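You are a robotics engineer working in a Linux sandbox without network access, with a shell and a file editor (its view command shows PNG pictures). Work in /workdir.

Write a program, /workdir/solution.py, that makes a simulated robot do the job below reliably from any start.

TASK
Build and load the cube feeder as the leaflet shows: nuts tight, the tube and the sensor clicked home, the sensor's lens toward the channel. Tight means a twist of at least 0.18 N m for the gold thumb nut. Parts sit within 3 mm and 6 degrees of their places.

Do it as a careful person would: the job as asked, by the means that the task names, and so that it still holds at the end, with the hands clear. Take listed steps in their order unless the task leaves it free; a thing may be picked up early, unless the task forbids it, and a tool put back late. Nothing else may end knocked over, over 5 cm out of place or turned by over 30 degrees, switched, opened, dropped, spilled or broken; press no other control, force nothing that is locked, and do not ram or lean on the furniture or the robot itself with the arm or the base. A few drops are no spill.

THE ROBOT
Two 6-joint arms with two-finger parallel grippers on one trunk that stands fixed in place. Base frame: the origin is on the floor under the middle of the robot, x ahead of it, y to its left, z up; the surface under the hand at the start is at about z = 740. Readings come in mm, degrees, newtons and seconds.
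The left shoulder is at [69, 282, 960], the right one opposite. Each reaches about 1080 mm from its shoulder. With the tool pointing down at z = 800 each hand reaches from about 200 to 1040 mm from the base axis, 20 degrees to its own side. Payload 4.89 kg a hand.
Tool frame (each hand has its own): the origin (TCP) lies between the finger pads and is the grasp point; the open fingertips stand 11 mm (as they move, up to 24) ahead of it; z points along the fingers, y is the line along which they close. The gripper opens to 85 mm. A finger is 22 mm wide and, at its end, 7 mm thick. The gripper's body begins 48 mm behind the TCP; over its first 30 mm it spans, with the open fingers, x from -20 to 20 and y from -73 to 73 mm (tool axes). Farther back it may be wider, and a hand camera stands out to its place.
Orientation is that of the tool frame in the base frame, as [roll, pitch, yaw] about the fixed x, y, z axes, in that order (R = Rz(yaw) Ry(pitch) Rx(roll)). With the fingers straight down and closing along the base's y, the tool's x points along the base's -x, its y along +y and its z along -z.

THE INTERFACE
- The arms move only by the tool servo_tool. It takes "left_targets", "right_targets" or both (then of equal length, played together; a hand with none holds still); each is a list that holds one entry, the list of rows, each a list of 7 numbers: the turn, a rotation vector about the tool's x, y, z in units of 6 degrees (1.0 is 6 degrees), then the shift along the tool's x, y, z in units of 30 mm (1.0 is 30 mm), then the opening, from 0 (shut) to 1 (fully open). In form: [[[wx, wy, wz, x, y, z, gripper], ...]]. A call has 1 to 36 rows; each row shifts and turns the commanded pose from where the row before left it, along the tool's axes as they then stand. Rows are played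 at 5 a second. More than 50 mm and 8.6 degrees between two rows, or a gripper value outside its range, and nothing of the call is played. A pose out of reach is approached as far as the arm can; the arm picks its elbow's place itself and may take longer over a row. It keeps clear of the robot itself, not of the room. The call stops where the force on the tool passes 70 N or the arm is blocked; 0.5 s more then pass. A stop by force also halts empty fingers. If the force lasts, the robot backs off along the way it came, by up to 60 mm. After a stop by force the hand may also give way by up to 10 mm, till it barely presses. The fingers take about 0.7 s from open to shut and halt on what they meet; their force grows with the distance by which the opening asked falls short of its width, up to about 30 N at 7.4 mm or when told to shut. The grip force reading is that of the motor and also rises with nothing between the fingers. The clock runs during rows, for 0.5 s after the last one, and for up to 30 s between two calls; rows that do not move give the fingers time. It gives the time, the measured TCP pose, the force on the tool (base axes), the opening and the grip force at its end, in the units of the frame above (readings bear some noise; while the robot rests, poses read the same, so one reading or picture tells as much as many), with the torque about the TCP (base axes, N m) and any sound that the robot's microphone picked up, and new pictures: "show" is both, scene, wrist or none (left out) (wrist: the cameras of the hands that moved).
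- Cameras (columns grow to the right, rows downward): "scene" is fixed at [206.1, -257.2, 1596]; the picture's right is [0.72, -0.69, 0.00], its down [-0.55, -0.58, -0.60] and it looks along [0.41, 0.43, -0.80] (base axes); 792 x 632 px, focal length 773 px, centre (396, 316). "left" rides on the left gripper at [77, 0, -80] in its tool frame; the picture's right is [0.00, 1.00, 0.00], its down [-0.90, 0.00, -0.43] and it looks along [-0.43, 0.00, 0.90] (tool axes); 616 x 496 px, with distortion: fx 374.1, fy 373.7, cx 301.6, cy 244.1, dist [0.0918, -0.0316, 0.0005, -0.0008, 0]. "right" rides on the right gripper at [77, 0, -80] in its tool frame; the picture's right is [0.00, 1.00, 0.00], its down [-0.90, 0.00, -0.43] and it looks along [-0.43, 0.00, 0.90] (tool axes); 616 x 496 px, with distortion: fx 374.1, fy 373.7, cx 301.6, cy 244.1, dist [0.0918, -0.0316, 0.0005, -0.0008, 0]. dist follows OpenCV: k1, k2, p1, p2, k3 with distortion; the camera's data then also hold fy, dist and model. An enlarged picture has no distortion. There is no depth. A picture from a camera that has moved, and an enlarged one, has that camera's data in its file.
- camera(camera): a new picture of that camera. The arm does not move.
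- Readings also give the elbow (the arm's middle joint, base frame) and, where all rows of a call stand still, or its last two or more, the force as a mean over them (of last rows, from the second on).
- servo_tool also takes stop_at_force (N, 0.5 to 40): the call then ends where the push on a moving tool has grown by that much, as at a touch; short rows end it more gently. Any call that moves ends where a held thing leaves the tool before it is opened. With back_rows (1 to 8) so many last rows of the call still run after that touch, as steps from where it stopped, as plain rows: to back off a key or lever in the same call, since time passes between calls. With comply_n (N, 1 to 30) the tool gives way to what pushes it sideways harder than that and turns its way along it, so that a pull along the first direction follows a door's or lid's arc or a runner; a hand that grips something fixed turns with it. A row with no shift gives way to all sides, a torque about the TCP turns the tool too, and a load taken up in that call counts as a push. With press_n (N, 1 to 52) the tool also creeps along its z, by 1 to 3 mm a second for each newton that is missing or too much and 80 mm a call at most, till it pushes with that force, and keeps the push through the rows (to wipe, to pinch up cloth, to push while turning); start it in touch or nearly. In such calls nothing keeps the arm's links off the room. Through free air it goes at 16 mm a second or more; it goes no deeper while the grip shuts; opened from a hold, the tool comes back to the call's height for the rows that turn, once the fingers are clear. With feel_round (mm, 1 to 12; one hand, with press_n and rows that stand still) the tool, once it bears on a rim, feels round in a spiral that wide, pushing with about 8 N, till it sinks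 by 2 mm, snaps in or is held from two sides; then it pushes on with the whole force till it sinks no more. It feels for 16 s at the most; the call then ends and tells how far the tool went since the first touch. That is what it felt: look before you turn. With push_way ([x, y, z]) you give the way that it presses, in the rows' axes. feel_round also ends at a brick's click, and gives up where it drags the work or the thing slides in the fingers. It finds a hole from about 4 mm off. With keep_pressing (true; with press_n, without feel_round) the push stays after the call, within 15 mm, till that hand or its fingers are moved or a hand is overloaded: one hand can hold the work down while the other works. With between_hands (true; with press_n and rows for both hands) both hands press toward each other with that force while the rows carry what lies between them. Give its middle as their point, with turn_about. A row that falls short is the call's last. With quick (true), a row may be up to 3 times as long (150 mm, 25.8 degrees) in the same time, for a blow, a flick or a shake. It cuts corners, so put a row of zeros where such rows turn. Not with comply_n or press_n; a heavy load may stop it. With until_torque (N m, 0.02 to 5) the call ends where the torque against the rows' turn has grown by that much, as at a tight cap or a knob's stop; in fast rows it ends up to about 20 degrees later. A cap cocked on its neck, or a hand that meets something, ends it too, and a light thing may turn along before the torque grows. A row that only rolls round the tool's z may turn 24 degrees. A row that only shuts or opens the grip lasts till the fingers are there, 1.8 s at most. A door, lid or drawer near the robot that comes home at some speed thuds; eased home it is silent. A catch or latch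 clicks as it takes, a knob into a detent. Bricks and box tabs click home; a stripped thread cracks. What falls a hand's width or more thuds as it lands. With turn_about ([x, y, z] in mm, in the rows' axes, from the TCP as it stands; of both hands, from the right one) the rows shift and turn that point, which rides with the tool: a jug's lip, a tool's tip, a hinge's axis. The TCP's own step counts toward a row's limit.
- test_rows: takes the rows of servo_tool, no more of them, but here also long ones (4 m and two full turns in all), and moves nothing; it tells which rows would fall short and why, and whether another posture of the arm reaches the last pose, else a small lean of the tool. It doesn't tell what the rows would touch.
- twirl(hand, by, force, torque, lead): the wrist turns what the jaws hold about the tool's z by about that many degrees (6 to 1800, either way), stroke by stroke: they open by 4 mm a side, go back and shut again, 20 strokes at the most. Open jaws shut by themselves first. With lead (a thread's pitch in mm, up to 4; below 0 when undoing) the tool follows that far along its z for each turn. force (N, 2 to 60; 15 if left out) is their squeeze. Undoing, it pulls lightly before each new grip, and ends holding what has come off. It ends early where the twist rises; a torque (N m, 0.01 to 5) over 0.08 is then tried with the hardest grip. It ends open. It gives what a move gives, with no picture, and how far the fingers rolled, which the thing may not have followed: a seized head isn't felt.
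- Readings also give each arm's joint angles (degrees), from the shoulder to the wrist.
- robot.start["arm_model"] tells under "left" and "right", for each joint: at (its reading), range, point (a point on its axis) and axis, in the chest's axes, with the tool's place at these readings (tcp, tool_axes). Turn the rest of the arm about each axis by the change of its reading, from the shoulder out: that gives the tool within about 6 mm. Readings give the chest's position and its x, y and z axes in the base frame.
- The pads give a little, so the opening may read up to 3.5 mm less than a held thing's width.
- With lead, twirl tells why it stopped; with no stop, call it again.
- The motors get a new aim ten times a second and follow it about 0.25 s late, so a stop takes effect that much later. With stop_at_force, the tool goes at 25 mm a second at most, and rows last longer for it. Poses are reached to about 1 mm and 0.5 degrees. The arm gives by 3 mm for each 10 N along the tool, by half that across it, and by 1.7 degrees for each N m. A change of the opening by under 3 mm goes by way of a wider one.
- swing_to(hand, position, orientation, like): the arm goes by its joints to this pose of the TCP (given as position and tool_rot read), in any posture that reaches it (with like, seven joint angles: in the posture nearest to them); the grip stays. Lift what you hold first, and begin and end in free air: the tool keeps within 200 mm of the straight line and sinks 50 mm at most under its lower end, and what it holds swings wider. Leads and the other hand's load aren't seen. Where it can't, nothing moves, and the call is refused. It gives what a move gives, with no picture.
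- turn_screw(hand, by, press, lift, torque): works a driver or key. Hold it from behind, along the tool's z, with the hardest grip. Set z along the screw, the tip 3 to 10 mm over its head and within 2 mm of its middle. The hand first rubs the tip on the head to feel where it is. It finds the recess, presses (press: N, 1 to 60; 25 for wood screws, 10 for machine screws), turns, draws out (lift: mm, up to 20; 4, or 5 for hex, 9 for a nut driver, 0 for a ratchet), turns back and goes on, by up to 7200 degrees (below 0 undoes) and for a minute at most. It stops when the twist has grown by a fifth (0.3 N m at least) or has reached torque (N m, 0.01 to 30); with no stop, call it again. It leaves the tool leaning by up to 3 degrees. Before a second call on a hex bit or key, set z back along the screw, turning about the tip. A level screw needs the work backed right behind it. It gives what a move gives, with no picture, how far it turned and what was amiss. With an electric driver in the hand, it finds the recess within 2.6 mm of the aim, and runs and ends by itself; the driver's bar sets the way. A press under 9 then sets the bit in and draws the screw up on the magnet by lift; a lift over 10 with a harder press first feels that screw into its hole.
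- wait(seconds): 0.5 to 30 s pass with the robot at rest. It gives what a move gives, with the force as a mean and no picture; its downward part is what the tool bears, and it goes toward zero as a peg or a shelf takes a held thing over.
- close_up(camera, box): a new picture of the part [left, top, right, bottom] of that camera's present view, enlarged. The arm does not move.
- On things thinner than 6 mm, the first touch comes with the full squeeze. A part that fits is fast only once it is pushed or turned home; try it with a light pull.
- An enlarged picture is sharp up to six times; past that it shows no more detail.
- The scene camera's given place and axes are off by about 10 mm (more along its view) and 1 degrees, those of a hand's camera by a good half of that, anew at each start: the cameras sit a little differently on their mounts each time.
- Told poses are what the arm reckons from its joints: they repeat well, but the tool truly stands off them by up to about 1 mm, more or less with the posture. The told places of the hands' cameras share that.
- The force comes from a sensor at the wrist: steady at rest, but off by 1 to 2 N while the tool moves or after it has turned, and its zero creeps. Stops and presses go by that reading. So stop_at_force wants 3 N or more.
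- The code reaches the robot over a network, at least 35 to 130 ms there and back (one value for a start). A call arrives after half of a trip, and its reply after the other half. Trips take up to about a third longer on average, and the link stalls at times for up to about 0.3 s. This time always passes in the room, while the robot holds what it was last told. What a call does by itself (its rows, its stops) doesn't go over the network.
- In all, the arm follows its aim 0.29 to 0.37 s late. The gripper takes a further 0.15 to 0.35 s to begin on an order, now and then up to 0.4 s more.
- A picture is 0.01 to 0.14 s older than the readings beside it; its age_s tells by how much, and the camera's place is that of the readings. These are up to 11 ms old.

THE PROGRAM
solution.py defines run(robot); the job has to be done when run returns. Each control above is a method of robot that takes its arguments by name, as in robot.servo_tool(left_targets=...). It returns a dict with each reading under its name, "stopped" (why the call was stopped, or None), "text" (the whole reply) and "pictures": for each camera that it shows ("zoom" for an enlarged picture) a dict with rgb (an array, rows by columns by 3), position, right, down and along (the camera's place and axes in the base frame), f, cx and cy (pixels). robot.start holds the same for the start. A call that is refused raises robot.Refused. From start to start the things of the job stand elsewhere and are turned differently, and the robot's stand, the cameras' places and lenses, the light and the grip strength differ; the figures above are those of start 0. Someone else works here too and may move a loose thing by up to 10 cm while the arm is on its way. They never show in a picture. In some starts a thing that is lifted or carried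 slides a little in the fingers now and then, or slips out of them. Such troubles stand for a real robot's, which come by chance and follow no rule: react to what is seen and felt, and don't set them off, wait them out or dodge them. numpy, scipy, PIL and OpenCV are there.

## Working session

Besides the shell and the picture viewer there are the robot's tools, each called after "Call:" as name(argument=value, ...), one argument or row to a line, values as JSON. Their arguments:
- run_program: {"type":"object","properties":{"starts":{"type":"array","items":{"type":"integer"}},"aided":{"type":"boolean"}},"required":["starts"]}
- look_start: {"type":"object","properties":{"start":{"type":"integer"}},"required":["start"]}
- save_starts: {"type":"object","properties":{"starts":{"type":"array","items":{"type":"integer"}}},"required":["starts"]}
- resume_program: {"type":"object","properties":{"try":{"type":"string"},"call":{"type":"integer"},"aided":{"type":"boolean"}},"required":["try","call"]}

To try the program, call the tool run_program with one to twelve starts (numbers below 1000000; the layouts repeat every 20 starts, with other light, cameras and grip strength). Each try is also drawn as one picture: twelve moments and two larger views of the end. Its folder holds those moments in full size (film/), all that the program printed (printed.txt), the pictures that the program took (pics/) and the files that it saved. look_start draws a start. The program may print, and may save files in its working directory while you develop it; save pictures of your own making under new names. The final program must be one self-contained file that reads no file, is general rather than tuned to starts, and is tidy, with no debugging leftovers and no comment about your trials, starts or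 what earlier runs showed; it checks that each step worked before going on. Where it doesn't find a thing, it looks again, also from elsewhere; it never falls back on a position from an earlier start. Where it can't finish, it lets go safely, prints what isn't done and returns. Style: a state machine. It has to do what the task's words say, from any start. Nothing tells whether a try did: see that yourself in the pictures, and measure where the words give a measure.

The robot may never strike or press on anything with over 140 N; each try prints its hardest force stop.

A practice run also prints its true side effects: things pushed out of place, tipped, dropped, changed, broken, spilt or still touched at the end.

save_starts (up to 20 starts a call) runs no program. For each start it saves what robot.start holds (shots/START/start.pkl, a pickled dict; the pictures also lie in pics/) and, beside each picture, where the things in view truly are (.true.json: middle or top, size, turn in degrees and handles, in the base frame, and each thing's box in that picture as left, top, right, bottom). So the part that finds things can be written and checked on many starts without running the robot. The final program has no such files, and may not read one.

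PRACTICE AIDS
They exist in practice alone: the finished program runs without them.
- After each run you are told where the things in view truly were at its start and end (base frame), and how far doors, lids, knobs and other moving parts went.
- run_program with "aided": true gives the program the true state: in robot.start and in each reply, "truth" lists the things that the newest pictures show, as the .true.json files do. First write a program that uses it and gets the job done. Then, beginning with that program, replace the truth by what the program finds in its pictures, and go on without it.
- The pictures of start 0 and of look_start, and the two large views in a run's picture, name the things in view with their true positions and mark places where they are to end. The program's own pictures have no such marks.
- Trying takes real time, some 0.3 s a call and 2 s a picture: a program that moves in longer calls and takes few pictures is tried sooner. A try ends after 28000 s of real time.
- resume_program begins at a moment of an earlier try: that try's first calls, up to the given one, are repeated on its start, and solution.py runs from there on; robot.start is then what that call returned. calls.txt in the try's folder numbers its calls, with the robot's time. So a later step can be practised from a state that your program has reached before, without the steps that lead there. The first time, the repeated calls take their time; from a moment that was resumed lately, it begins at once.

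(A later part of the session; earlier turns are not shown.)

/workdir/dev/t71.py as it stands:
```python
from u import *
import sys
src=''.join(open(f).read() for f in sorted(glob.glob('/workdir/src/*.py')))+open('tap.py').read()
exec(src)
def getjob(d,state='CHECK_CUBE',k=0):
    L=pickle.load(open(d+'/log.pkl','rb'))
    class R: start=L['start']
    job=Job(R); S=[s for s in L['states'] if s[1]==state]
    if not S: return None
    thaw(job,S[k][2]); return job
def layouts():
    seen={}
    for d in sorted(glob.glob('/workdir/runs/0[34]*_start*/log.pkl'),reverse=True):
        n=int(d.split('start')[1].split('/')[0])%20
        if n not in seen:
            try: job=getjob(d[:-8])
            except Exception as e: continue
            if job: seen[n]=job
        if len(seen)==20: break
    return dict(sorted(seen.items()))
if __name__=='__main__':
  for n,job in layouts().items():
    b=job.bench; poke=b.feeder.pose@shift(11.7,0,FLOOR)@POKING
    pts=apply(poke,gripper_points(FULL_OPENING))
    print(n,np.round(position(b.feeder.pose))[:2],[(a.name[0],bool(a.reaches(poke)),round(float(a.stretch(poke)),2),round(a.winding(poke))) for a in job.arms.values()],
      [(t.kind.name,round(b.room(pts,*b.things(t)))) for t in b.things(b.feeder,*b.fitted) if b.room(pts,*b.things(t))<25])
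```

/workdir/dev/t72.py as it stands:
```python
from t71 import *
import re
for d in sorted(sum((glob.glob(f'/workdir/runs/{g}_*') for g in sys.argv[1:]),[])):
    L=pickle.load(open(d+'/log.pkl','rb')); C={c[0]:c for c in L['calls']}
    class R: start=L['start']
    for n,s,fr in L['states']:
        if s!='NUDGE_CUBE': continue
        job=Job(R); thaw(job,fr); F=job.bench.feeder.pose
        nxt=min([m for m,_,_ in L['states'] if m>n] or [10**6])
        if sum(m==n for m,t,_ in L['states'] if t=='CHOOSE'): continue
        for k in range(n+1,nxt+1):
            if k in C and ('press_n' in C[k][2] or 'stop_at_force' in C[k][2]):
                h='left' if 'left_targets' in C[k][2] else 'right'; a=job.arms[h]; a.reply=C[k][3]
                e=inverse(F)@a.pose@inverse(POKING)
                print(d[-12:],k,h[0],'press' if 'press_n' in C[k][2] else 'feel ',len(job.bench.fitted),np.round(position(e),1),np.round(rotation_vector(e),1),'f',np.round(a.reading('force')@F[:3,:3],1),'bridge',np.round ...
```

```bash
cd /workdir; cat src/i_job.py
```

```text
# ---------------------------------------------------------------- the job

LOOKOUT_HEIGHT = 1080.0
LOOKOUTS = [("left", 520, 250, 0), ("left", 760, 250, 0), ("right", 520, -130, 0), ("right", 760, -130, 0),
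            ("right", 800, -330, 25), ("right", 620, -330, 0), ("right", 430, -260, 0), ("right", 430, 30, 0),
            ("right", 660, 40, 0), ("left", 780, 60, 0), ("left", 820, 430, -25), ("left", 620, 450, 0),
            ("left", 430, 330, 0)]      # arm, x, y, yaw
CALIBRATION_VIEWS = [(0, 15), (-55, 15), (-85, -30), (0, -35), (85, -30), (55, 15),
                     (45, -15), (-40, -15), (0, -10), (45, -45), (-25, -45)]     # yaw, pitch
STRAIGHT_DOWN = 15.4    # the pitch at which a viewpoint lies right above its point
ALL_SIDES = [(0, STRAIGHT_DOWN), (75, -15), (-75, -15), (0, -20), (40, -5), (-40, -5), (0, -35)]
SEAT_HOVER = 14.0       # a part is looked at this far above the rim of its seat
THREAD_PITCH = 1.0
SNUG, TIGHT, FIRM = 0.1, 0.18, 0.32     # N m
CLICK_FORCE = 20.0      # N
SETBACKS_ALLOWED = 12   # for each step
CORRECTIONS_ALLOWED = 6
SWEEPS_ALLOWED = 2      # fruitless searches of the whole table
FITTING_ERRORS = (ValueError, IndexError, cv2.error)    # from a picture that gives a fit nothing to go by


class State(Enum):
    FIND_FEEDER = auto()
    CALIBRATE = auto()
    SURVEY = auto()
    REVIEW = auto()
    CHECK_PUSHER = auto()
    CHECK_CUBE = auto()
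    NUDGE_CUBE = auto()
    CHOOSE = auto()
    INSPECT = auto()
    SEARCH_NEARBY = auto()
    SEARCH_CLOSELY = auto()
    SEARCH_WIDELY = auto()
    PLAN = auto()
    DRAG = auto()
    APPROACH = auto()
    GRASP = auto()
    CARRY = auto()
    SET_DOWN = auto()
    ALIGN = auto()
    INSERT = auto()
    CLICK = auto()
    RUN_DOWN = auto()
    TIGHTEN = auto()
    CENTRE = auto()
    RELEASE = auto()
    VERIFY = auto()
    RECOVER = auto()
    GIVE_UP = auto()
    FINISH = auto()
    DONE = auto()


class Job:
    """The state machine. Each state is the method of its name, which returns the next state."""

    def __init__(self, robot):
        self.robot = robot
        self.arms = {name: Arm(robot, name) for name in ("left", "right")}
        self.arm = self.arms["right"]   # the one at work
        self.bench = None
        self.steps = list(STEPS)        # those still to do
        self.tries = Counter()          # within the present step
        self.part = None                # the thing being fetched
        self.plan_now = None
        self.relaying = False           # whether it goes to a free spot first, for a better grip
        self.held = None                # its pose in the tool's frame
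        self.fastened = False           # whether it has clicked or come tight
        self.overview = None            # an arm, its pose, and its view of the feeder before this step
        self.clues = []                 # points where a lost part may lie
        self.doubted = []               # points where it was found, but didn't show from close by
        self.corrections = Counter()    # how often each kind was set right again

    def run(self):
        state = State.FIND_FEEDER
        state = dev_resume(self, state)  #DEV
        while state is not State.DONE:
            dev_state(self, state)  #DEV
            try:
                state = getattr(self, state.name.lower())()
            except (Setback, self.robot.Refused, *FITTING_ERRORS) as setback:
                print(f"{state.name}: {setback}")
                state = self.after_setback(state)

    def after_setback(self, state):
        self.tries["setbacks"] += 1
        if state in (State.APPROACH, State.GRASP):
            self.bench.in_vain.append(self.part.pose @ self.plan_now.grip.pose)
        if state in (State.GIVE_UP, State.FINISH):
            return State.FINISH if state is State.GIVE_UP else State.DONE
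        if self.bench is None or self.tries["setbacks"] > SETBACKS_ALLOWED:
            return State.GIVE_UP
        return state if state in (State.CALIBRATE, State.SURVEY) else State.RECOVER

    # helpers

    @property
    def step(self):
        return self.steps[0]

    @property
    def missing(self):
        return self.bench.lacks(self.step.kind)

    @property
    def base(self):
        return self.bench.built(self.step.base)

    @property
    def seat(self):
        """The pose of the present step's seat."""
        return self.base.pose @ shift(*self.step.seat)

    @property
    def rim_height(self):
        return self.step.rim - self.step.seat[2]

    @property
    def height(self):
        """How far the held part is above its seat."""
        return (self.arm.pose @ self.held)[2, 3] - self.seat[2, 3]

    def seat_for(self, pose):
        return self.step.kind.turned_like(self.seat, pose)

    def within_rim(self, pose):
        """Whether the part at this pose has entered its seat already, and need only be slid home."""
        own = inverse(self.seat_for(pose)) @ pose
        along, height = own[0, 3] if self.step.kind is PUSHER else 0, own[2, 3]
        return height < self.rim_height and near(own, shift(along, 0, height), 3, 6)

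    def over_seat(self, height):
        """The tool's pose that has the held part this far above its seat; after a miss, a little aside."""
        misses = self.tries["misses"]
        aside = apply(turn(z=137 * misses), (min(0.3 * misses, 0.9), 0, height))
        return shift(*aside) @ self.seat_for(self.arm.pose @ self.held) @ inverse(self.held)

    def use(self, arm):
        """Puts an arm to work and the other out of its way."""
        if arm is not self.arm:
            self.travel(self.arm.home)
            self.arm = arm

    def travel(self, goal):
        arm = self.arm
        if self.bench is None:
            arm.move(goal)
        elif self.held is None:
            arm.move(*self.bench.route(arm, goal))
        else:
            arm.move(*self.bench.route(arm, goal, apply(self.held, self.part.kind.shape.table[::3, :3])), stride=35)

    def go_to_lookout(self, name, x, y, yaw):
        self.use(self.arms[name])
        self.arm.opening = FULL_OPENING
        self.travel(shift(x, y, LOOKOUT_HEIGHT) @ turn(z=yaw) @ POINTING_DOWN)

    def viewpoints(self, point, distance, angles):
        """Takes the hand in turn to those viewpoints on a point that are free and in reach."""
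        for yaw, pitch in angles:
            pose = self.arm.viewpoint(point, distance, yaw, pitch)
            if self.arm.reaches(pose) and self.bench.room(apply(pose, gripper_points(FULL_OPENING))) > 20:
                self.arm.opening = FULL_OPENING
                self.travel(pose)
                yield pose

    def measure(self, base):
        """Locates the feeder or the bridge afresh, from where the hand is."""
        view = self.arm.look().behind(self.bench.solids(base))
        if self.part is not None:
            view = view.behind([self.part.solid])
        seen = refit([view], base.kind, base.pose, STANDING)
        print("   base", show(seen), np.round(position(seen.pose) - position(base.pose), 2))  #DEV
        if seen.edges > 0.4 and distance_between(seen.pose, base.pose) < 4:
            base.pose = seen.pose

    def measure_held(self):
        """Finds how the part lies in the fingers."""
        arm, kind = self.arm, self.part.kind
        view = arm.look_closely(apply(arm.pose @ self.held, kind.shape.middle), kind.shape.radius)
        seen = held_match(view.behind(self.bench.opaque_solids(position(arm.pose))), kind, arm.pose, self.held)
        print("   held", show(seen), np.round(position(inverse(arm.pose) @ seen.pose) - position(self.held), 2), np.round(rotation_vector(inverse(arm.pose) @ seen.pose @ inverse(self.held)), 1))  #DEV
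        if seen.edges > 0.4:
            self.held = inverse(arm.pose) @ seen.pose
        self.part.pose = arm.pose @ self.held

    def first_cube_offset(self):
        """How far toward the outlet of its place the first cube stands; None if it doesn't show there."""
        feeder = self.bench.feeder
        angles = [(heading(feeder.pose) + 180 + yaw, pitch) for yaw in (0, -15, 15, -25) for pitch in (-40, -30)]
        for _ in itertools.islice(self.viewpoints(apply(feeder.pose, (0, 0, 115)), 190, angles), 3):
            self.measure(feeder)
            place = feeder.pose @ shift(z=FLOOR)
            offset = foot_line(self.arm.look_closely(apply(place, (0, 0, 12)), 20), place)
            print("   foot", offset)  #DEV
            if offset is not None:
                return offset
        return None

    def let_go(self):
        """Opens the fingers a little and draws the hand back."""
        arm = self.arm
        if self.held is not None:
            self.part.pose, self.held = arm.pose @ self.held, None
        if arm.opening == 0:
            arm.loosen()
        arm.play(arm.path([arm.aim @ shift(z=-HOVER)], stride=15), rest=2)

    def look_round(self, point):
        """The present step's part, if pictures from several sides show it near a point; else None."""
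        bench, kind = self.bench, self.step.kind
        views = [self.arm.look_closely(point, kind.shape.radius + 25).behind(bench.opaque_solids(point))
                 for _ in itertools.islice(self.viewpoints(point, 220, ALL_SIDES), 3)]
        print("   clue", np.round(point, 1), len(views))  #DEV
        for first, rise in itertools.product(range(len(views) - 1), (0, 14, -14)):
            seen = locate(views[first:] + views[:first], kind, point + (0, 0, rise))
            print("   located", show(seen), bench.room(seen.corners), seen.corners[:, 2].min())  #DEV
            if seen.likely and bench.room(seen.corners) > -2.5 and seen.corners[:, 2].min() > bench.level - 3:
                seen.pose, seen.ranged = kind.right_way_up(seen.pose), True
                return seen
            if seen.merit < 0.35 and kind is not TUBE:
                break
        return None

    def adopt(self, thing):
        """Makes a thing the part at work. The tube is taken to point as nearly as it last did."""
        if thing.kind is TUBE and self.part is not None and thing.pose[:3, 2] @ self.part.pose[:3, 2] < 0:
            thing.pose = thing.pose @ END_FOR_END
        self.part = thing

    def may_correct(self, kind):
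        self.corrections[kind] += 1
        if self.corrections[kind] > CORRECTIONS_ALLOWED:
            print(f"not right: the {kind.name} stays off its place")
        return self.corrections[kind] <= CORRECTIONS_ALLOWED

    def refit_pusher(self, step):
        pusher = self.bench.built(PUSHER)
        self.bench.fitted.remove(pusher)
        self.bench.loose.append(pusher)
        self.steps.insert(0, step)
        return State.CHOOSE

    # states

    def find_feeder(self):
        views, sightings = [], []
        for count, lookout in enumerate(LOOKOUTS, 1):
            self.go_to_lookout(*lookout)
            view = self.arm.look()
            if not self.tries[self.arm]:
                self.arm.tint = view.tint = np.median(view.rgb[:view.size[1] // 2], axis=(0, 1))
            self.tries[self.arm] += 1
            views.append(view)
            sightings += [sight_feeder(view, identify(view, FEEDER, point, TABLE_HEIGHT).pose)
                          for point in patches(view, FEEDER, TABLE_HEIGHT)[:2]]
            best = max(sightings, key=lambda thing: thing.merit, default=None)
            if count >= 4 and best is not None and best.sure:
                feeder = Thing(FEEDER, shift(*best.pose[:2, 3], TABLE_HEIGHT) @ turn(z=heading(best.pose)))
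                if leaflet := find_leaflet(views, feeder.pose):
                    self.bench = Bench(feeder, leaflet)
                    return State.CALIBRATE
        raise Setback("the feeder and its leaflet don't show")

    def calibrate(self):
        """Finds where each camera truly sits, from views of the feeder."""
        feeder = self.bench.feeder
        for arm in sorted(self.arms.values(), key=lambda arm: arm is not self.arm):
            self.use(arm)
            sightings = []
            for _ in self.viewpoints(feeder.middle, 250 + 10 * self.tries["setbacks"], CALIBRATION_VIEWS):
                view = arm.look_closely(feeder.middle, 105)
                seen = sight_feeder(view, feeder.pose)
                print("   cal", show(seen))  #DEV
                if seen.edges > max(0.76 - 0.05 * self.tries["setbacks"], 0.55):
                    sightings.append((view.pose, seen.pose))
                if len(sightings) == 6:
                    break
            if len(sightings) < 4:
                raise Setback("the feeder shows in too few pictures")
            correction, pose, misfit = calibrated(sightings)
            print("   calibrated", arm.name, np.round(position(correction), 2), np.round(rotation_vector(correction), 2), np.round(position(pose), 2), heading(pose), misfit)  #DEV
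            if misfit > 1.2:
                raise Setback("the pictures of the feeder disagree")
            arm.correction, feeder.pose = arm.correction @ correction, pose
        return State.SURVEY

    def survey(self):
        views = []
        for lookout in LOOKOUTS:
            if len(views) >= 4 and not any(self.bench.lacks(step.kind) for step in self.steps):
                break
            self.go_to_lookout(*lookout)
            views.append(self.bench.scan(self.arm))
        self.bench.leaflet = find_leaflet(views[:4], self.bench.feeder.pose) or self.bench.leaflet
        return State.REVIEW

    def review(self):
        """Between steps: pictures the feeder as it now is."""
        self.tries.clear()
        self.part, self.fastened, self.doubted, self.bench.in_vain = None, False, [], []
        angles = [(yaw, pitch) for pitch in (10, -5) for yaw in (0, 40, -40)]
        next(self.viewpoints(self.bench.feeder.middle, 300, angles), None)
        self.overview = self.arm, self.arm.pose, self.arm.look()
        return State.CHECK_PUSHER if self.bench.fitted else State.CHOOSE

    def check_pusher(self):
        """The pusher lies loose in the channel, so it may have been moved."""
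        bench, pusher = self.bench, self.bench.built(PUSHER)
        view = self.arm.look_closely(bench.feeder.middle, 95)
        feeder = refit([view.behind(bench.solids(bench.feeder))], FEEDER, bench.feeder.pose, STANDING)
        place = feeder.pose @ shift(*STEPS[0].seat)
        seen = best_match(view.behind(bench.solids(pusher)), PUSHER, [place], span=40)
        print("   review", show(seen), np.round(position(inverse(place) @ seen.pose), 2))  #DEV
        along = (inverse(feeder.pose) @ seen.pose)[0, 3] - PUSHER_PLACE
        strayed = abs(along - PUSHER_LEAD) > 0.55 if bench.fitted == [pusher] else abs(along) > 2.6
        if seen.likely and strayed and self.may_correct(PUSHER):
            pusher.pose = seen.pose
            return self.refit_pusher(STEPS[0])
        return State.CHECK_CUBE if bench.built(CUBES[0]) else State.CHOOSE

    def check_cube(self):
        """Nothing holds the lowest cube along the channel, so it may have bounced either way."""
< truncated lines 326-398 >
...clues)
                      for point in sorted(points, key=lambda point: np.linalg.norm(point - self.part.middle))[:2]]
        return State.SEARCH_CLOSELY

    def search_closely(self):
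        """Follows up the clues, from several sides, for a part that lies on or against other things."""
        for _ in range(5):
            if not self.clues:
                break
            point = self.clues[0]
            self.clues = [other for other in self.clues
                          if np.linalg.norm((other - point)[:2]) > self.step.kind.shape.radius]
            if seen := self.look_round(point):
                self.bench.loose.append(seen)
                return State.CHOOSE
        return State.SEARCH_WIDELY

    def search_widely(self):
        bench, kind = self.bench, self.step.kind
        if self.tries["sweeps"] == SWEEPS_ALLOWED:
            return State.CHOOSE
        self.tries["sweeps"] += 1
        on_table, on_feeder = [], []
        for lookout in sorted(LOOKOUTS, key=lambda lookout: lookout[0] != self.arm.name):
            self.go_to_lookout(*lookout)
            view = bench.scan(self.arm)
            if not self.missing:
                self.tries["sweeps"] -= 1
                return State.CHOOSE
            on_table += bench.free_patches(view, kind)
            on_feeder += [point for point in bench.clues(view, kind, view.coloured(kind.colour))
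                          if np.linalg.norm(point - bench.feeder.middle) < FEEDER.shape.radius]
        self.clues += on_table + on_feeder
        return State.SEARCH_CLOSELY

    def plan(self):
        step, arms = self.step, self.arms.values()
        seat = shift(z=self.rim_height - 8) @ self.seat if step.joint is Joint.DROPPED else self.seat
        grips = fitting_grips(step.kind, (0,) if step.joint is Joint.SCREWED else (0, 15, -15, 30, -30))
        direct = self.bench.plan(arms, self.part, grips, [seat], lifted=not self.within_rim(self.part.pose))
        self.plan_now, self.relaying = direct or self.bench.plan_relay(arms, self.part), direct is None
        self.tries["relays"] += self.relaying
        if self.tries["relays"] > SETBACKS_ALLOWED:
            raise Setback(f"the {step.kind.name} can't be brought to a fit grip")
        if self.plan_now is None:
            return State.DRAG
        p = self.plan_now; print("   plan", p.arm.name, "pitch %.0f leans %.0f %.0f flaw %.1f width %.0f opening %d to %.0f" % (180 - lean(p.grip.pose), 180 - lean(self.part.pose @ p.grip.pose), 180 - lean(p.target @ p.grip.pose), p.grip.flaw, p.grip.width, p.opening, lean(p.target)), "relay" * self.relaying, np.round(p.way_out) if p.way_out[2] != 25 else "")  #DEV
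        return State.APPROACH

    def drag(self):
        """Where there is no room to grip a part, the fingertips press lightly on it and draw it aside."""
        plan = self.bench.plan_drag(self.arms.values(), self.part)
        if plan is None:
            raise Setback(f"the {self.part.kind.name} can't be got at")
        arm, tool, way = plan
        print("   drag", arm.name, np.round(way), round(180 - lean(tool)))  #DEV
        self.bench.in_vain.append(shift(*way) @ tool)
        self.use(arm)
        arm.set_jaws(BARELY_OPEN)
        self.travel(tool @ shift(z=-HOVER / 2))
        arm.feel_to(tool, force=4)
        arm.press(5)
        arm.press(5, poses=arm.path([shift(*way) @ arm.aim], stride=3))
        return State.RECOVER

    def approach(self):
        plan, part = self.plan_now, self.part
        self.use(plan.arm)
        self.arm.opening = plan.opening
        self.travel(part.pose @ plan.grip.pose @ shift(z=-HOVER))
        before = list(self.bench.loose)
        self.bench.scan(self.arm)
        return State.GRASP if self.bench.loose == before else State.CHOOSE

    def track_part(self):
        """Checks that the part is where it is taken to be. One that is found again at a doubted place is trusted."""
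        part = self.part
        view = self.arm.look_closely(part.middle, part.kind.shape.radius).behind(self.bench.solids(part))
        seen = best_match(view, part.kind, part.kind.either_way(part.pose), span=5)
        if self.relaying:
            propped = refit([view], part.kind, part.pose, PROPPED)
            seen = propped if propped.merit > seen.merit + 0.05 else seen
        print("   track", show(seen), np.round(position(seen.pose) - position(part.pose), 2))  #DEV
        if seen.likely and np.linalg.norm(seen.middle - part.middle) < 12 and angle_between(seen.pose, part.pose) < 120:
            part.pose = part.kind.turned_like(seen.pose, part.pose)
        elif all(np.linalg.norm(point - part.middle) > 4 for point in self.doubted):
            self.doubted.append(part.middle)
            raise Setback(f"the {part.kind.name} is no longer where it was")

    def grasp(self):
        arm, grip, part = self.arm, self.plan_now.grip, self.part
        self.track_part()
        arm.move(part.pose @ grip.pose @ shift(z=-0.7 * HOVER))
        touched = arm.feel_to(part.pose @ grip.pose, force=6, stride=5)
        if touched and distance_between(arm.pose, part.pose @ grip.pose) > 2:
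            raise Setback("the fingers met something")
        self.track_part()
        if distance_between(arm.pose, part.pose @ grip.pose) > 1.5:
            arm.feel_to(part.pose @ grip.pose)
        arm.set_jaws(0)
        if abs(arm.width - grip.width) > 4:
            raise Setback(f"the fingers shut to {arm.width:.1f} mm")
        self.bench.forget(part)
        self.fastened = False
        self.held = inverse(arm.pose) @ part.pose
        self.held = shift(y=-apply(self.held @ grip.pose, (0, 0, 15))[1]) @ self.held
        if self.within_rim(part.pose):
            return State.INSERT
        if arm.feel_to(shift(*self.plan_now.way_out) @ arm.aim, force=12, stride=5):
            raise Setback(f"the {part.kind.name} didn't come up freely")
        return State.CARRY

    def carry(self):
        plan = self.plan_now
        self.measure_held()
        if self.relaying:
            self.travel(shift(z=25) @ plan.target @ inverse(self.held))
            return State.SET_DOWN
        self.travel(shift(z=self.rim_height + SEAT_HOVER) @ self.seat_for(plan.target) @ inverse(self.held))
        return State.ALIGN

    def set_down(self):
        self.measure_held()
        target = self.plan_now.target @ inverse(self.held)
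        self.arm.move(shift(z=8) @ target, stride=10)
        self.arm.feel_to(shift(z=-3) @ target, force=4, stride=1)
        self.let_go()
        self.bench.scan(self.arm)
        return State.CHOOSE

    def align(self):
        self.measure_held()
        if not near(inverse(self.held), self.plan_now.grip.pose, 9, 12):
            print(f"ALIGN: the {self.part.kind.name} has shifted in the fingers")
            self.relaying, self.plan_now.target = True, moved_to(self.plan_now.target, self.bench.free_spot())
            return State.CARRY
        self.measure(self.base)
        self.arm.move(self.over_seat(self.rim_height + 3), stride=10)
        return State.INSERT

    def insert(self):
        arm, step = self.arm, self.step
        arm.latched = False
        depth, allowed = -1.0, {Joint.CLICKED: 4.0, Joint.SCREWED: 7.3}.get(step.joint, 2.0)
        if step.joint is Joint.DROPPED:
            fingers = apply(inverse(self.held), gripper_points(round(arm.width)))[:, 2].min()
            depth, allowed = self.rim_height - fingers + 1.5, self.rim_height - 5
        arm.feel_to(self.over_seat(depth), stride=1.5)
        print("   height", round(self.height, 2), np.round(position(inverse(self.seat) @ arm.pose @ self.held), 2))  #DEV
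        if self.height > allowed:
            self.measure_held()
        if self.height > allowed and step.kind not in (PUSHER, BRIDGE):
            arm.press(12, feel_round=3)
            self.measure_held()
            print("   height", round(self.height, 2), np.round(position(inverse(self.seat) @ arm.pose @ self.held), 2))  #DEV
        if self.height > allowed:
            self.tries["misses"] += 1
            raise Setback(f"the {step.kind.name} stopped {self.height:.1f} mm above its seat")
        return {Joint.LAID: State.RELEASE, Joint.CLICKED: State.CLICK, Joint.SCREWED: State.RUN_DOWN,
                Joint.DROPPED: State.CENTRE}[step.joint]

    def click(self):
        """Presses the part home. If it isn't heard to click it is put in anew, and then the tube is turned over."""
        self.arm.press(CLICK_FORCE)
        print("   click", self.arm.latched, round(self.height, 2))  #DEV
        if not self.arm.latched:
            self.tries["silences"] += 1
            if self.part.kind is not TUBE or self.tries["silences"] % 2:
                raise Setback(f"the {self.part.kind.name} didn't click")
            print("CLICK: the tube didn't click, so it is turned over")
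            self.held = self.held @ END_FOR_END
        return State.RELEASE

    def twirl(self, by, torque, squeeze=60):
        """Sets the fingers squarely about the nut and turns it; tells whether the twist rose to the torque."""
        arm, nut = self.arm, self.part
        arm.opening = NUT.handles[0].width + 8
        arm.move(NUT.turned_like(nut.pose, arm.pose @ POINTING_DOWN) @ fitting_grips(NUT, [0])[0].pose)
        stopped = arm.call("twirl", hand=arm.name, by=by, force=squeeze, lead=THREAD_PITCH, torque=torque) or ""
        sunk = THREAD_PITCH * abs(arm.reply["fingers rolled"]) / 360
        nut.pose = shift(z=max(nut.pose[2, 3] - self.seat[2, 3] - sunk, 0)) @ self.seat
        if "nothing" in stopped:
            raise Setback("the fingers lost the nut")
        return "torque" in stopped

    def run_down(self):
        """Starts the nut on its thread without letting go, then spins it down till it is snug."""
        arm, stud = self.arm, shift(*self.seat[:2, 3], 0)
        arm.play([stud @ turn(z=-angle) @ inverse(stud) @ arm.aim for angle in range(0, 121, 8)], until_torque=FIRM)
        self.part.pose, self.held = shift(z=self.height) @ self.seat, None
        arm.loosen()
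        if not any(self.twirl(900, SNUG, squeeze=15) for _ in range(5)):
            raise Setback("the nut doesn't run down")
        return State.TIGHTEN

    def tighten(self):
        """Turns the nut as hard as the fingers can be trusted to, and tests that it then stands the twist asked."""
        for _ in range(4):
            margin = max(0.04 - 0.005 * self.tries["twists"], 0)
            self.tries["twists"] += 1
            self.twirl(150, FIRM)
            self.fastened = self.twirl(40, TIGHT + margin) and abs(self.arm.reply["fingers rolled"]) < 15
            if self.fastened:
                return State.RELEASE
        raise Setback("the nut didn't come tight")

    def centre(self):
        """Brings a cube to the middle of the tube's mouth, so that it falls without brushing the walls."""
        self.measure_held()
        self.measure(self.base)
        goal = self.over_seat(self.height)
        for _ in range(6):
            print("   centre", np.round(position(inverse(self.seat) @ self.arm.pose @ self.held), 2), np.round(rotation_vector(self.arm.pose @ inverse(goal)), 2))  #DEV
            if np.linalg.norm((self.arm.pose - goal)[:2, 3]) < 0.4:
                break
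            self.arm.move(goal)
        return State.RELEASE

    def release(self):
        self.let_go()
        if self.step.joint is Joint.CLICKED:
            self.fastened = self.arm.latched
        return State.VERIFY

    def sight_at_seat(self):
        """The part as it shows in or just above its seat; None if it doesn't, from several sides."""
        kind, point = self.step.kind, apply(self.seat, (0, 0, self.rim_height))
        if kind is CUBES[0]:
            return None if self.first_cube_offset() is None else Thing(kind, self.seat)
        yaw = heading(self.arm.pose @ POINTING_DOWN)
        pitch = STRAIGHT_DOWN if kind in CUBES else -10
        angles = [(yaw + change, slant) for slant in (pitch, 10) for change in (0, 60, -60, 120, -120)]
        for _ in itertools.islice(self.viewpoints(point, 190, angles), 3):
            self.measure(self.base)
            seat = self.seat_for(self.part.pose)
            middle = apply(seat, kind.shape.middle)
            view = self.arm.look_closely(middle, kind.shape.radius)
            if kind in CUBES:
                seen = best_match(view, kind, [seat @ turn(z=twist) for twist in (-4, 0, 4)], span=2, spread=ENCLOSED)
                print("   verify face", show(seen))  #DEV
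                if seen.colour > 0.45 and (seen.edges > 0.7 or near(self.part.pose, seat, 3, 8)):
                    return Thing(kind, seat)
            else:
                view = view.behind(self.bench.opaque_solids(middle))
                matches = [best_match(view, kind, kind.either_way(seat @ shift(z=height)), span=10, spread=PROPPED)
                           for height in np.arange(0, self.rim_height + 4, 7)]
                seen = max(matches, key=lambda thing: thing.merit + 0.1 * (thing is matches[0]))
                print("   verify", show(seen), np.round(position(inverse(seat) @ seen.pose), 2), np.round(rotation_vector(inverse(seat) @ seen.pose), 1), [round(float(m.merit), 2) for m in matches])  #DEV
                if seen.likely or (self.fastened and seen.edges > 0.5):
                    return seen
        return None

    def verify(self):
        step, seen = self.step, self.sight_at_seat()
        if seen is None:
            print(f"VERIFY: the {step.kind.name} is not at its seat")
            return State.CHOOSE
        seat = self.seat_for(seen.pose)
        if not near(seen.pose, seat, 3, 6) or not (self.fastened or step.joint in (Joint.LAID, Joint.DROPPED)):
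            print(f"VERIFY: the {step.kind.name} is not home")
            self.bench.loose.append(seen)
            return State.CHOOSE
        self.bench.fitted.append(Thing(step.kind, seat))
        print(f"done: {self.steps.pop(0).title}")
        return State.REVIEW

    def recover(self):
        arm, part = self.arm, self.part
        if self.held is not None and arm.holds:
            arm.move(shift(z=12) @ arm.aim, stride=6)
            return State.CARRY
        self.bench.forget(part)
        self.let_go()
        by_seat = part is not None and np.linalg.norm((part.pose - self.seat)[:2, 3]) < 25
        return State.VERIFY if by_seat else State.CHOOSE

    def give_up(self):
        print("not done: " + "; ".join(step.title for step in self.steps))
        if self.held is not None and self.arm.holds:
            spot = moved_to(self.arm.pose @ self.held, self.bench.free_spot()) @ inverse(self.held)
            self.travel(shift(z=40) @ spot)
            self.arm.feel_to(shift(z=-5) @ spot)
        self.let_go()
        return State.FINISH

    def finish(self):
        self.arm.opening = FULL_OPENING
        self.travel(self.arm.home)
        return State.DONE


def run(robot):
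    Job(robot).run()
```

```bash
cd /workdir; sed -n 322,402p src/i_job.py; grep -n "def built" -A6 src/h_bench.py; grep -n "def forget" -A8 src/h_bench.py; grep -n "SHOVE" src/*.py; diff src_v9/i_job.py src/i_job.py
```

```text
    def check_cube(self):
        """Nothing holds the lowest cube along the channel, so it may have bounced either way."""
        offset = self.first_cube_offset()
        if offset is None:
            print("CHECK_CUBE: the first cube doesn't show now")
        elif offset > 1.5:
            return State.NUDGE_CUBE
        elif offset < -2.5 and self.may_correct(CUBES[0]):
            return self.refit_pusher(SHOVE)
        return State.CHOOSE

    def nudge_cube(self):
        """Pushes the lowest cube back with a fingertip; it is in its place when the finger meets the bridge."""
        bench = self.bench
        poke, outward = bench.feeder.pose @ shift(11.7, 0, FLOOR) @ POKING, bench.feeder.pose[:3, 0]
        arms = [arm for arm in self.arms.values() if arm.reaches(poke)]
        if not arms or bench.room(apply(poke, gripper_points(FULL_OPENING)), bench.feeder, *bench.fitted) < 18:
            print("NUDGE_CUBE: the first cube is off its place, and can't be got at now")
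            return State.CHOOSE
        if not self.may_correct(CUBES[0]):
            return State.CHOOSE
        arm = min(arms, key=lambda arm: arm.effort(poke) + (arm is not self.arm))
        start = shift(*16 * outward) @ poke
        self.use(arm)
        arm.opening = FULL_OPENING
        self.travel(shift(z=20) @ start)
        unloaded = arm.reading("force")
        arm.feel_to(shift(z=-2) @ start, force=3)
        if near(arm.pose, start, 2.5, 2):
            arm.press(3, poses=arm.path([poke], stride=1))
            for _ in range(4):
                if (arm.reading("force") - unloaded) @ outward > 4:
                    break
                arm.press(3, poses=arm.path([shift(*-outward) @ arm.aim]))
        arm.move(shift(z=2) @ start, shift(z=20) @ start, stride=5)
        return State.CHECK_CUBE

    def choose(self):
        self.clues = []
        if not self.steps:
            return State.FINISH
        if self.missing and self.tries["sweeps"] < SWEEPS_ALLOWED:
            return State.SEARCH_WIDELY if self.part is None else State.SEARCH_NEARBY
        at_hand = [thing for thing in self.bench.loose if thing.kind is self.step.kind]
        if not at_hand:
            print(f"the {self.step.kind.name} doesn't show anywhere")
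            return State.GIVE_UP
        astray = self.part is not None
        self.adopt(min(at_hand, key=lambda thing: distance_between(thing.pose, self.seat)))
        return State.INSPECT if astray and self.part.doubtful else State.PLAN

    def inspect(self):
        """A part that seems to lie flat on the table may be propped on something."""
        self.bench.forget(self.part)
        self.adopt(self.look_round(self.part.middle) or self.part)
        self.part.ranged = True
        self.bench.loose.append(self.part)
        return State.PLAN

    def search_nearby(self):
        """Looks over the table about where the part was last."""
        bench, kind = self.bench, self.step.kind
        for _ in self.viewpoints((*self.part.middle[:2], bench.level), 340, [(0, 0), (70, 5), (-70, 5)]):
            view = bench.scan(self.arm)
            if not self.missing:
                return State.CHOOSE
            self.clues += bench.clues(view, kind, view.coloured(kind.colour))
        arm, pose, earlier = self.overview
        self.use(arm)
        arm.opening = FULL_OPENING
        self.travel(pose)
        view = arm.look()
        changed = view.changed_since(earlier, bench.level + 25)
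        ranks = [bench.clues(view, kind, mask) for mask in (changed & view.coloured(kind.colour), changed)]
        self.clues = [point for points in (*ranks, self.clues)
                      for point in sorted(points, key=lambda point: np.linalg.norm(point - self.part.middle))[:2]]
        return State.SEARCH_CLOSELY

    def search_closely(self):
        """Follows up the clues, from several sides, for a part that lies on or against other things."""
35:    def built(self, kind):
36-        """The feeder, or the part of this kind that is fitted to it; None if there is none yet."""
37-        return next((thing for thing in (self.feeder, *self.fitted) if thing.kind is kind), None)
38-
39-    def solids(self, *but):
40-        return [thing.solid for thing in self.things(*but)]
41-
50:    def forget(self, thing):
51-        self.loose = [other for other in self.loose if other is not thing]
52-
53-    def free_patches(self, view, kind):
54-        return [point for point in patches(view.behind(self.solids()), kind, self.level)
55-                if np.linalg.norm(point - position(self.feeder.pose)) < WORK_RADIUS]
56-
57-    def scan(self, arm):
58-        """Brings the list of loose things up to date with what one hand's camera sees."""
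src/c_parts.py:184:SHOVE = Step("first cube shoved under the tube", PUSHER, Joint.LAID, FEEDER, (PUSHER_PLACE + 2.6, 0, FLOOR), 44.5)
src/i_job.py:331:            return self.refit_pusher(SHOVE)
328,330c328,332
<         if offset is None or -2.5 < offset < 1.5 or not self.may_correct(CUBES[0]):
<             return State.CHOOSE
<         return State.NUDGE_CUBE if offset > 0 else self.refit_pusher(SHOVE)
---
>         elif offset > 1.5:
>             return State.NUDGE_CUBE
>         elif offset < -2.5 and self.may_correct(CUBES[0]):
>             return self.refit_pusher(SHOVE)
>         return State.CHOOSE
333c335
<         """Slides one fingertip along the channel's floor, in under the bridge, to push the lowest cube back."""
---
>         """Pushes the lowest cube back with a fingertip; it is in its place when the finger meets the bridge."""
335c337
<         poke = bench.feeder.pose @ shift(11.7, 0, FLOOR) @ POKING
---
>         poke, outward = bench.feeder.pose @ shift(11.7, 0, FLOOR) @ POKING, bench.feeder.pose[:3, 0]
339a342,343
>         if not self.may_correct(CUBES[0]):
>             return State.CHOOSE
341c345
<         start = shift(*16 * bench.feeder.pose[:3, 0]) @ poke
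---
>         start = shift(*16 * outward) @ poke
345c349
<         self.measure(bench.feeder)
---
>         unloaded = arm.reading("force")
348a353,356
>             for _ in range(4):
>                 if (arm.reading("force") - unloaded) @ outward > 4:
>                     break
>                 arm.press(3, poses=arm.path([shift(*-outward) @ arm.aim]))
```

```bash
cd /workdir/dev; python t72.py 052 2>&1 | tail -80; ls ../runs/052_start155; grep -v "^   cal" ../runs/052_start155/printed.txt | tail -60
```

```text
052_start155 339 l feel  7 [28.4  0.  18.2] [-0.1  0.1 -0. ] f [-0.1  0.2  0.4] bridge [-0.4  0.5 44.6] stopped in row 13 (l
052_start155 340 l press 7 [13.6  0.  18.2] [ 0.1 -0.  -0.2] f [ 1.9 -1.   2.7] bridge [-0.4  0.5 44.6] 
052_start155 341 l press 7 [12.5 -0.2 18.1] [ 0.1 -0.  -0.3] f [ 2.3 -0.2  3.5] bridge [-0.4  0.5 44.6] 
052_start155 342 l press 7 [10.9  0.1 18. ] [-0.1  0.1 -0.1] f [ 1.7 -2.   0.9] bridge [-0.4  0.5 44.6] 
052_start155 343 l press 7 [10.8  0.2 18. ] [ 0.1  0.1 -0.3] f [2.5 0.4 2.3] bridge [-0.4  0.5 44.6] 
052_start155 344 l press 7 [10.5  0.4 17.9] [ 0.1  0.1 -0.5] f [5.9 0.4 1.7] bridge [-0.4  0.5 44.6] 
052_start155 377 l feel  7 [28.3  0.1 18.5] [ 0.2  0.  -0.1] f [-0.2 -0.2  0.3] bridge [-0.2  0.1 44.8] stopped in row 12 (l
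052_start155 378 l press 7 [13.4 -0.  18.4] [ 0.4 -0.1 -0.4] f [ 2.6 -0.   3.1] bridge [-0.2  0.1 44.8] 
052_start155 379 l press 7 [12.2 -0.2 18.5] [ 0.4 -0.1 -0.4] f [ 2.3 -0.1  2.9] bridge [-0.2  0.1 44.8] 
052_start155 380 l press 7 [11.5  0.4 18.2] [ 0.4 -0.1 -0.4] f [ 2.2 -0.4  2.8] bridge [-0.2  0.1 44.8] 
052_start155 381 l press 7 [11.1  0.2 18.2] [ 0.4 -0.1 -0.4] f [4.1 0.1 2.2] bridge [-0.2  0.1 44.8] 
052_start155 382 l press 7 [10.8  0.7 18.3] [ 0.6 -0.1 -0.5] f [4.5 0.3 4.4] bridge [-0.2  0.1 44.8] 
052_start155 461 r feel  10 [28.1 -0.4 19.9] [0.3 0.1 0.2] f [ 0.1 -0.7  0.7] bridge [ 1.9  0.7 45.5] stopped in row 12 (r
052_start155 462 r press 10 [12.8  0.8 19.6] [ 0.5  0.2 -0.2] f [ 6.6 -0.1  2.3] bridge [ 1.9  0.7 45.5] 
052_start164 252 r feel  7 [27.7  0.4 17.2] [0.3 0.1 0.2] f [-0.6 -0.3  1.6] bridge [-0.5 -0.2 44.1] 
052_start164 253 r press 7 [13.5  0.4 17.3] [ 0.2  0.  -0.1] f [2.  1.  3.4] bridge [-0.5 -0.2 44.1] 
052_start164 254 r press 7 [11.1  0.6 17.2] [0.1 0.1 0.1] f [ 1.3 -0.2  1.2] bridge [-0.5 -0.2 44.1] 
052_start164 255 r press 7 [10.9  0.5 17.1] [ 0.2  0.1 -0.1] f [2.9 1.4 2. ] bridge [-0.5 -0.2 44.1] 
052_start164 292 l feel  7 [27.4 -0.2 17.5] [0.1 0.1 0.2] f [ 0.4 -0.   0.7] bridge [-0.8 -0.2 44. ] stopped in row 13 (l
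052_start164 293 l press 7 [11.7  0.  17.3] [0.1 0.1 0.1] f [ 1.  -0.1  1.2] bridge [-0.8 -0.2 44. ] 
052_start164 294 l press 7 [11.3  0.5 17.2] [0.3 0.  0.1] f [ 1.5 -0.3  2.7] bridge [-0.8 -0.2 44. ] 
052_start164 295 l press 7 [11.2  0.5 17.5] [0.3 0.  0.1] f [ 1.7 -0.4  2.4] bridge [-0.8 -0.2 44. ] 
052_start164 296 l press 7 [11.   0.3 17.5] [ 0.4  0.  -0.1] f [4.1 0.5 3. ] bridge [-0.8 -0.2 44. ] 
052_start164 297 l press 7 [10.7  0.3 17.6] [ 0.4  0.  -0.3] f [6.2 0.9 2.5] bridge [-0.8 -0.2 44. ] 
052_start164 424 l feel  10 [27.9  0.3 18.2] [ 0.3 -0.1 -0.2] f [-0.3  0.4  1.3] bridge [-0.9 -0.4 44.4] stopped in row 13 (l
052_start164 425 l press 10 [11.7  0.6 17.7] [ 0.1 -0.1  0.2] f [ 1.2 -0.1  1.3] bridge [-0.9 -0.4 44.4] 
052_start164 426 l press 10 [11.6  0.8 17.6] [ 0.2 -0.2  0.1] f [ 1.8 -0.6  2.4] bridge [-0.9 -0.4 44.4] 
052_start164 427 l press 10 [11.1  0.5 17.9] [ 0.2 -0.1 -0.1] f [2.1 0.9 2.2] bridge [-0.9 -0.4 44.4] 
052_start164 428 l press 10 [10.7  0.5 17.9] [ 0.1 -0.1 -0.2] f [4.4 0.9 1.3] bridge [-0.9 -0.4 44.4] 
052_start164 429 l press 10 [10.5  0.6 17.7] [ 0.2 -0.1 -0.4] f [6.3 1.8 2.8] bridge [-0.9 -0.4 44.4] 
052_start180 251 l feel  7 [28.1 -0.2 17.3] [ 0.   0.1 -0. ] f [-0.9 -0.1  1. ] bridge [-0.  -0.4 44.2] stopped in row 13 (l
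052_start180 252 l press 7 [11.7 -0.  17.6] [ 0.1  0.1 -0.1] f [ 0.2 -0.3  3.5] bridge [-0.  -0.4 44.2] 
052_start180 253 l press 7 [11.4  0.2 17.5] [ 0.1  0.1 -0.2] f [ 2.6 -0.8  2.8] bridge [-0.  -0.4 44.2] 
052_start180 254 l press 7 [11.3  0.4 17.3] [ 0.1  0.1 -0.4] f [4.4 0.5 2.3] bridge [-0.  -0.4 44.2] 
052_start180 255 l press 7 [10.9  0.8 17.2] [ 0.2  0.1 -0.5] f [5.  1.1 2.4] bridge [-0.  -0.4 44.2] 
052_start180 375 l feel  10 [28.1  0.  17.5] [-0.   0.   0.2] f [-0.4 -0.4  0.1] bridge [-0.3  0.  43.8] stopped in row 13 (l
052_start180 376 l press 10 [11.7  0.4 17.6] [0.3 0.1 0. ] f [0.2 0.9 3.6] bridge [-0.3  0.  43.8] 
052_start180 377 l press 10 [11.5  0.8 17.5] [ 0.3  0.  -0.2] f [2.6 0.3 2.8] bridge [-0.3  0.  43.8] 
052_start180 378 l press 10 [11.4  0.6 17.3] [ 0.3  0.  -0.3] f [4.6 1.2 2.2] bridge [-0.3  0.  43.8] 
052_start182 310 r feel  7 [27.   0.8 18.1] [ 0.1  0.  -0. ] f [ 0.2 -0.1  0.4] bridge [-0.6  0.6 43.6] stopped in row 12 (r
052_start182 311 r press 7 [12.3  1.  18.1] [ 0.2  0.  -0.1] f [1.1 0.1 2.7] bridge [-0.6  0.6 43.6] 
052_start182 312 r press 7 [12.   1.5 17.9] [ 0.3  0.  -0.2] f [3.6 0.5 3.7] bridge [-0.6  0.6 43.6] 
052_start182 313 r press 7 [11.4  1.6 17.8] [ 0.3  0.  -0.3] f [3.3 1.1 3.6] bridge [-0.6  0.6 43.6] 
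052_start182 314 r press 7 [11.2  1.7 17.8] [ 0.2 -0.  -0.6] f [6.3 2.  2.5] bridge [-0.6  0.6 43.6] 
052_start182 315 r press 7 [11.4  1.9 17.8] [ 0.2 -0.  -0.6] f [6.1 2.  2.5] bridge [-0.6  0.6 43.6] 
052_start182 408 r feel  10 [28.   0.5 17.8] [0.2 0.2 0.1] f [-0.7 -0.1  1.7] bridge [-0.9  1.  43.4] 
052_start182 409 r press 10 [12.4  1.1 17.8] [0.4 0.1 0.1] f [1.5 0.  4.1] bridge [-0.9  1.  43.4] 
052_start182 410 r press 10 [11.9  1.  17.7] [ 0.1 -0.1  0. ] f [ 1.4 -0.2  2.6] bridge [-0.9  1.  43.4] 
052_start182 411 r press 10 [11.6  1.2 17.6] [ 0.3 -0.1 -0.1] f [2.8 0.2 3.8] bridge [-0.9  1.  43.4] 
052_start182 412 r press 10 [11.   1.9 17.5] [ 0.3 -0.1 -0.3] f [4.4 0.  2.5] bridge [-0.9  1.  43.4] 
052_start182 413 r press 10 [11.   2.  17.5] [ 0.2 -0.1 -0.5] f [5.8 1.3 3. ] bridge [-0.9  1.  43.4] 
052_start185 343 l feel  10 [27.3  0.2 18.7] [0.2 0.1 0.2] f [-0.2 -0.6  0.8] bridge [ 0.6  0.2 45.2] stopped in row 12 (l
052_start185 344 l press 10 [13.6  0.4 18.3] [ 0.4 -0.3 -0.1] f [ 0.9 -0.1  4.6] bridge [ 0.6  0.2 45.2] 
052_start185 345 l press 10 [12.6  0.1 18.3] [ 0.2 -0.3 -0.1] f [ 1.7 -0.6  2.9] bridge [ 0.6  0.2 45.2] 
052_start185 346 l press 10 [11.6  0.  18.3] [ 0.4 -0.3 -0.2] f [1.  0.1 4.9] bridge [ 0.6  0.2 45.2] 
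052_start185 347 l press 10 [11.   0.2 18.2] [ 0.3 -0.3 -0.3] f [ 2.4 -0.1  2.8] bridge [ 0.6  0.2 45.2] 
052_start185 348 l press 10 [10.2  0.1 18.5] [ 0.2 -0.3 -0.3] f [ 3.6 -0.2  2.9] bridge [ 0.6  0.2 45.2] 
052_start188 333 l feel  10 [28.3 -0.1 17.4] [-0.  -0.2 -0.1] f [ 0.6 -0.8  0.8] bridge [-0.6 -0.3 43.9] stopped in row 13 (l
052_start188 334 l press 10 [11.4 -0.2 17.1] [ 0.2 -0.2 -0.2] f [ 0.8 -1.1  3.6] bridge [-0.6 -0.3 43.9] 
052_start188 335 l press 10 [11.  -0.3 17.1] [ 0.2 -0.1 -0.2] f [ 1.3 -0.8  3.4] bridge [-0.6 -0.3 43.9] 
052_start188 336 l press 10 [10.7  0.2 17.2] [ 0.2 -0.2 -0.4] f [ 3.5 -1.1  3.6] bridge [-0.6 -0.3 43.9] 
052_start188 337 l press 10 [10.7  0.1 17.2] [ 0.2 -0.2 -0.5] f [ 5.6 -0.   2.8] bridge [-0.6 -0.3 43.9] 
calls.txt
film
film.png
log.pkl
pics
printed.txt
solution.py
trace.txt
done 11 real 1188 s {'servo_tool': 475, 'camera': 63, 'close_up': 87, 'twirl': 328}
CARRY: the fingers are empty x2; CHECK_CUBE: list.remove(x): x not in list x1
```

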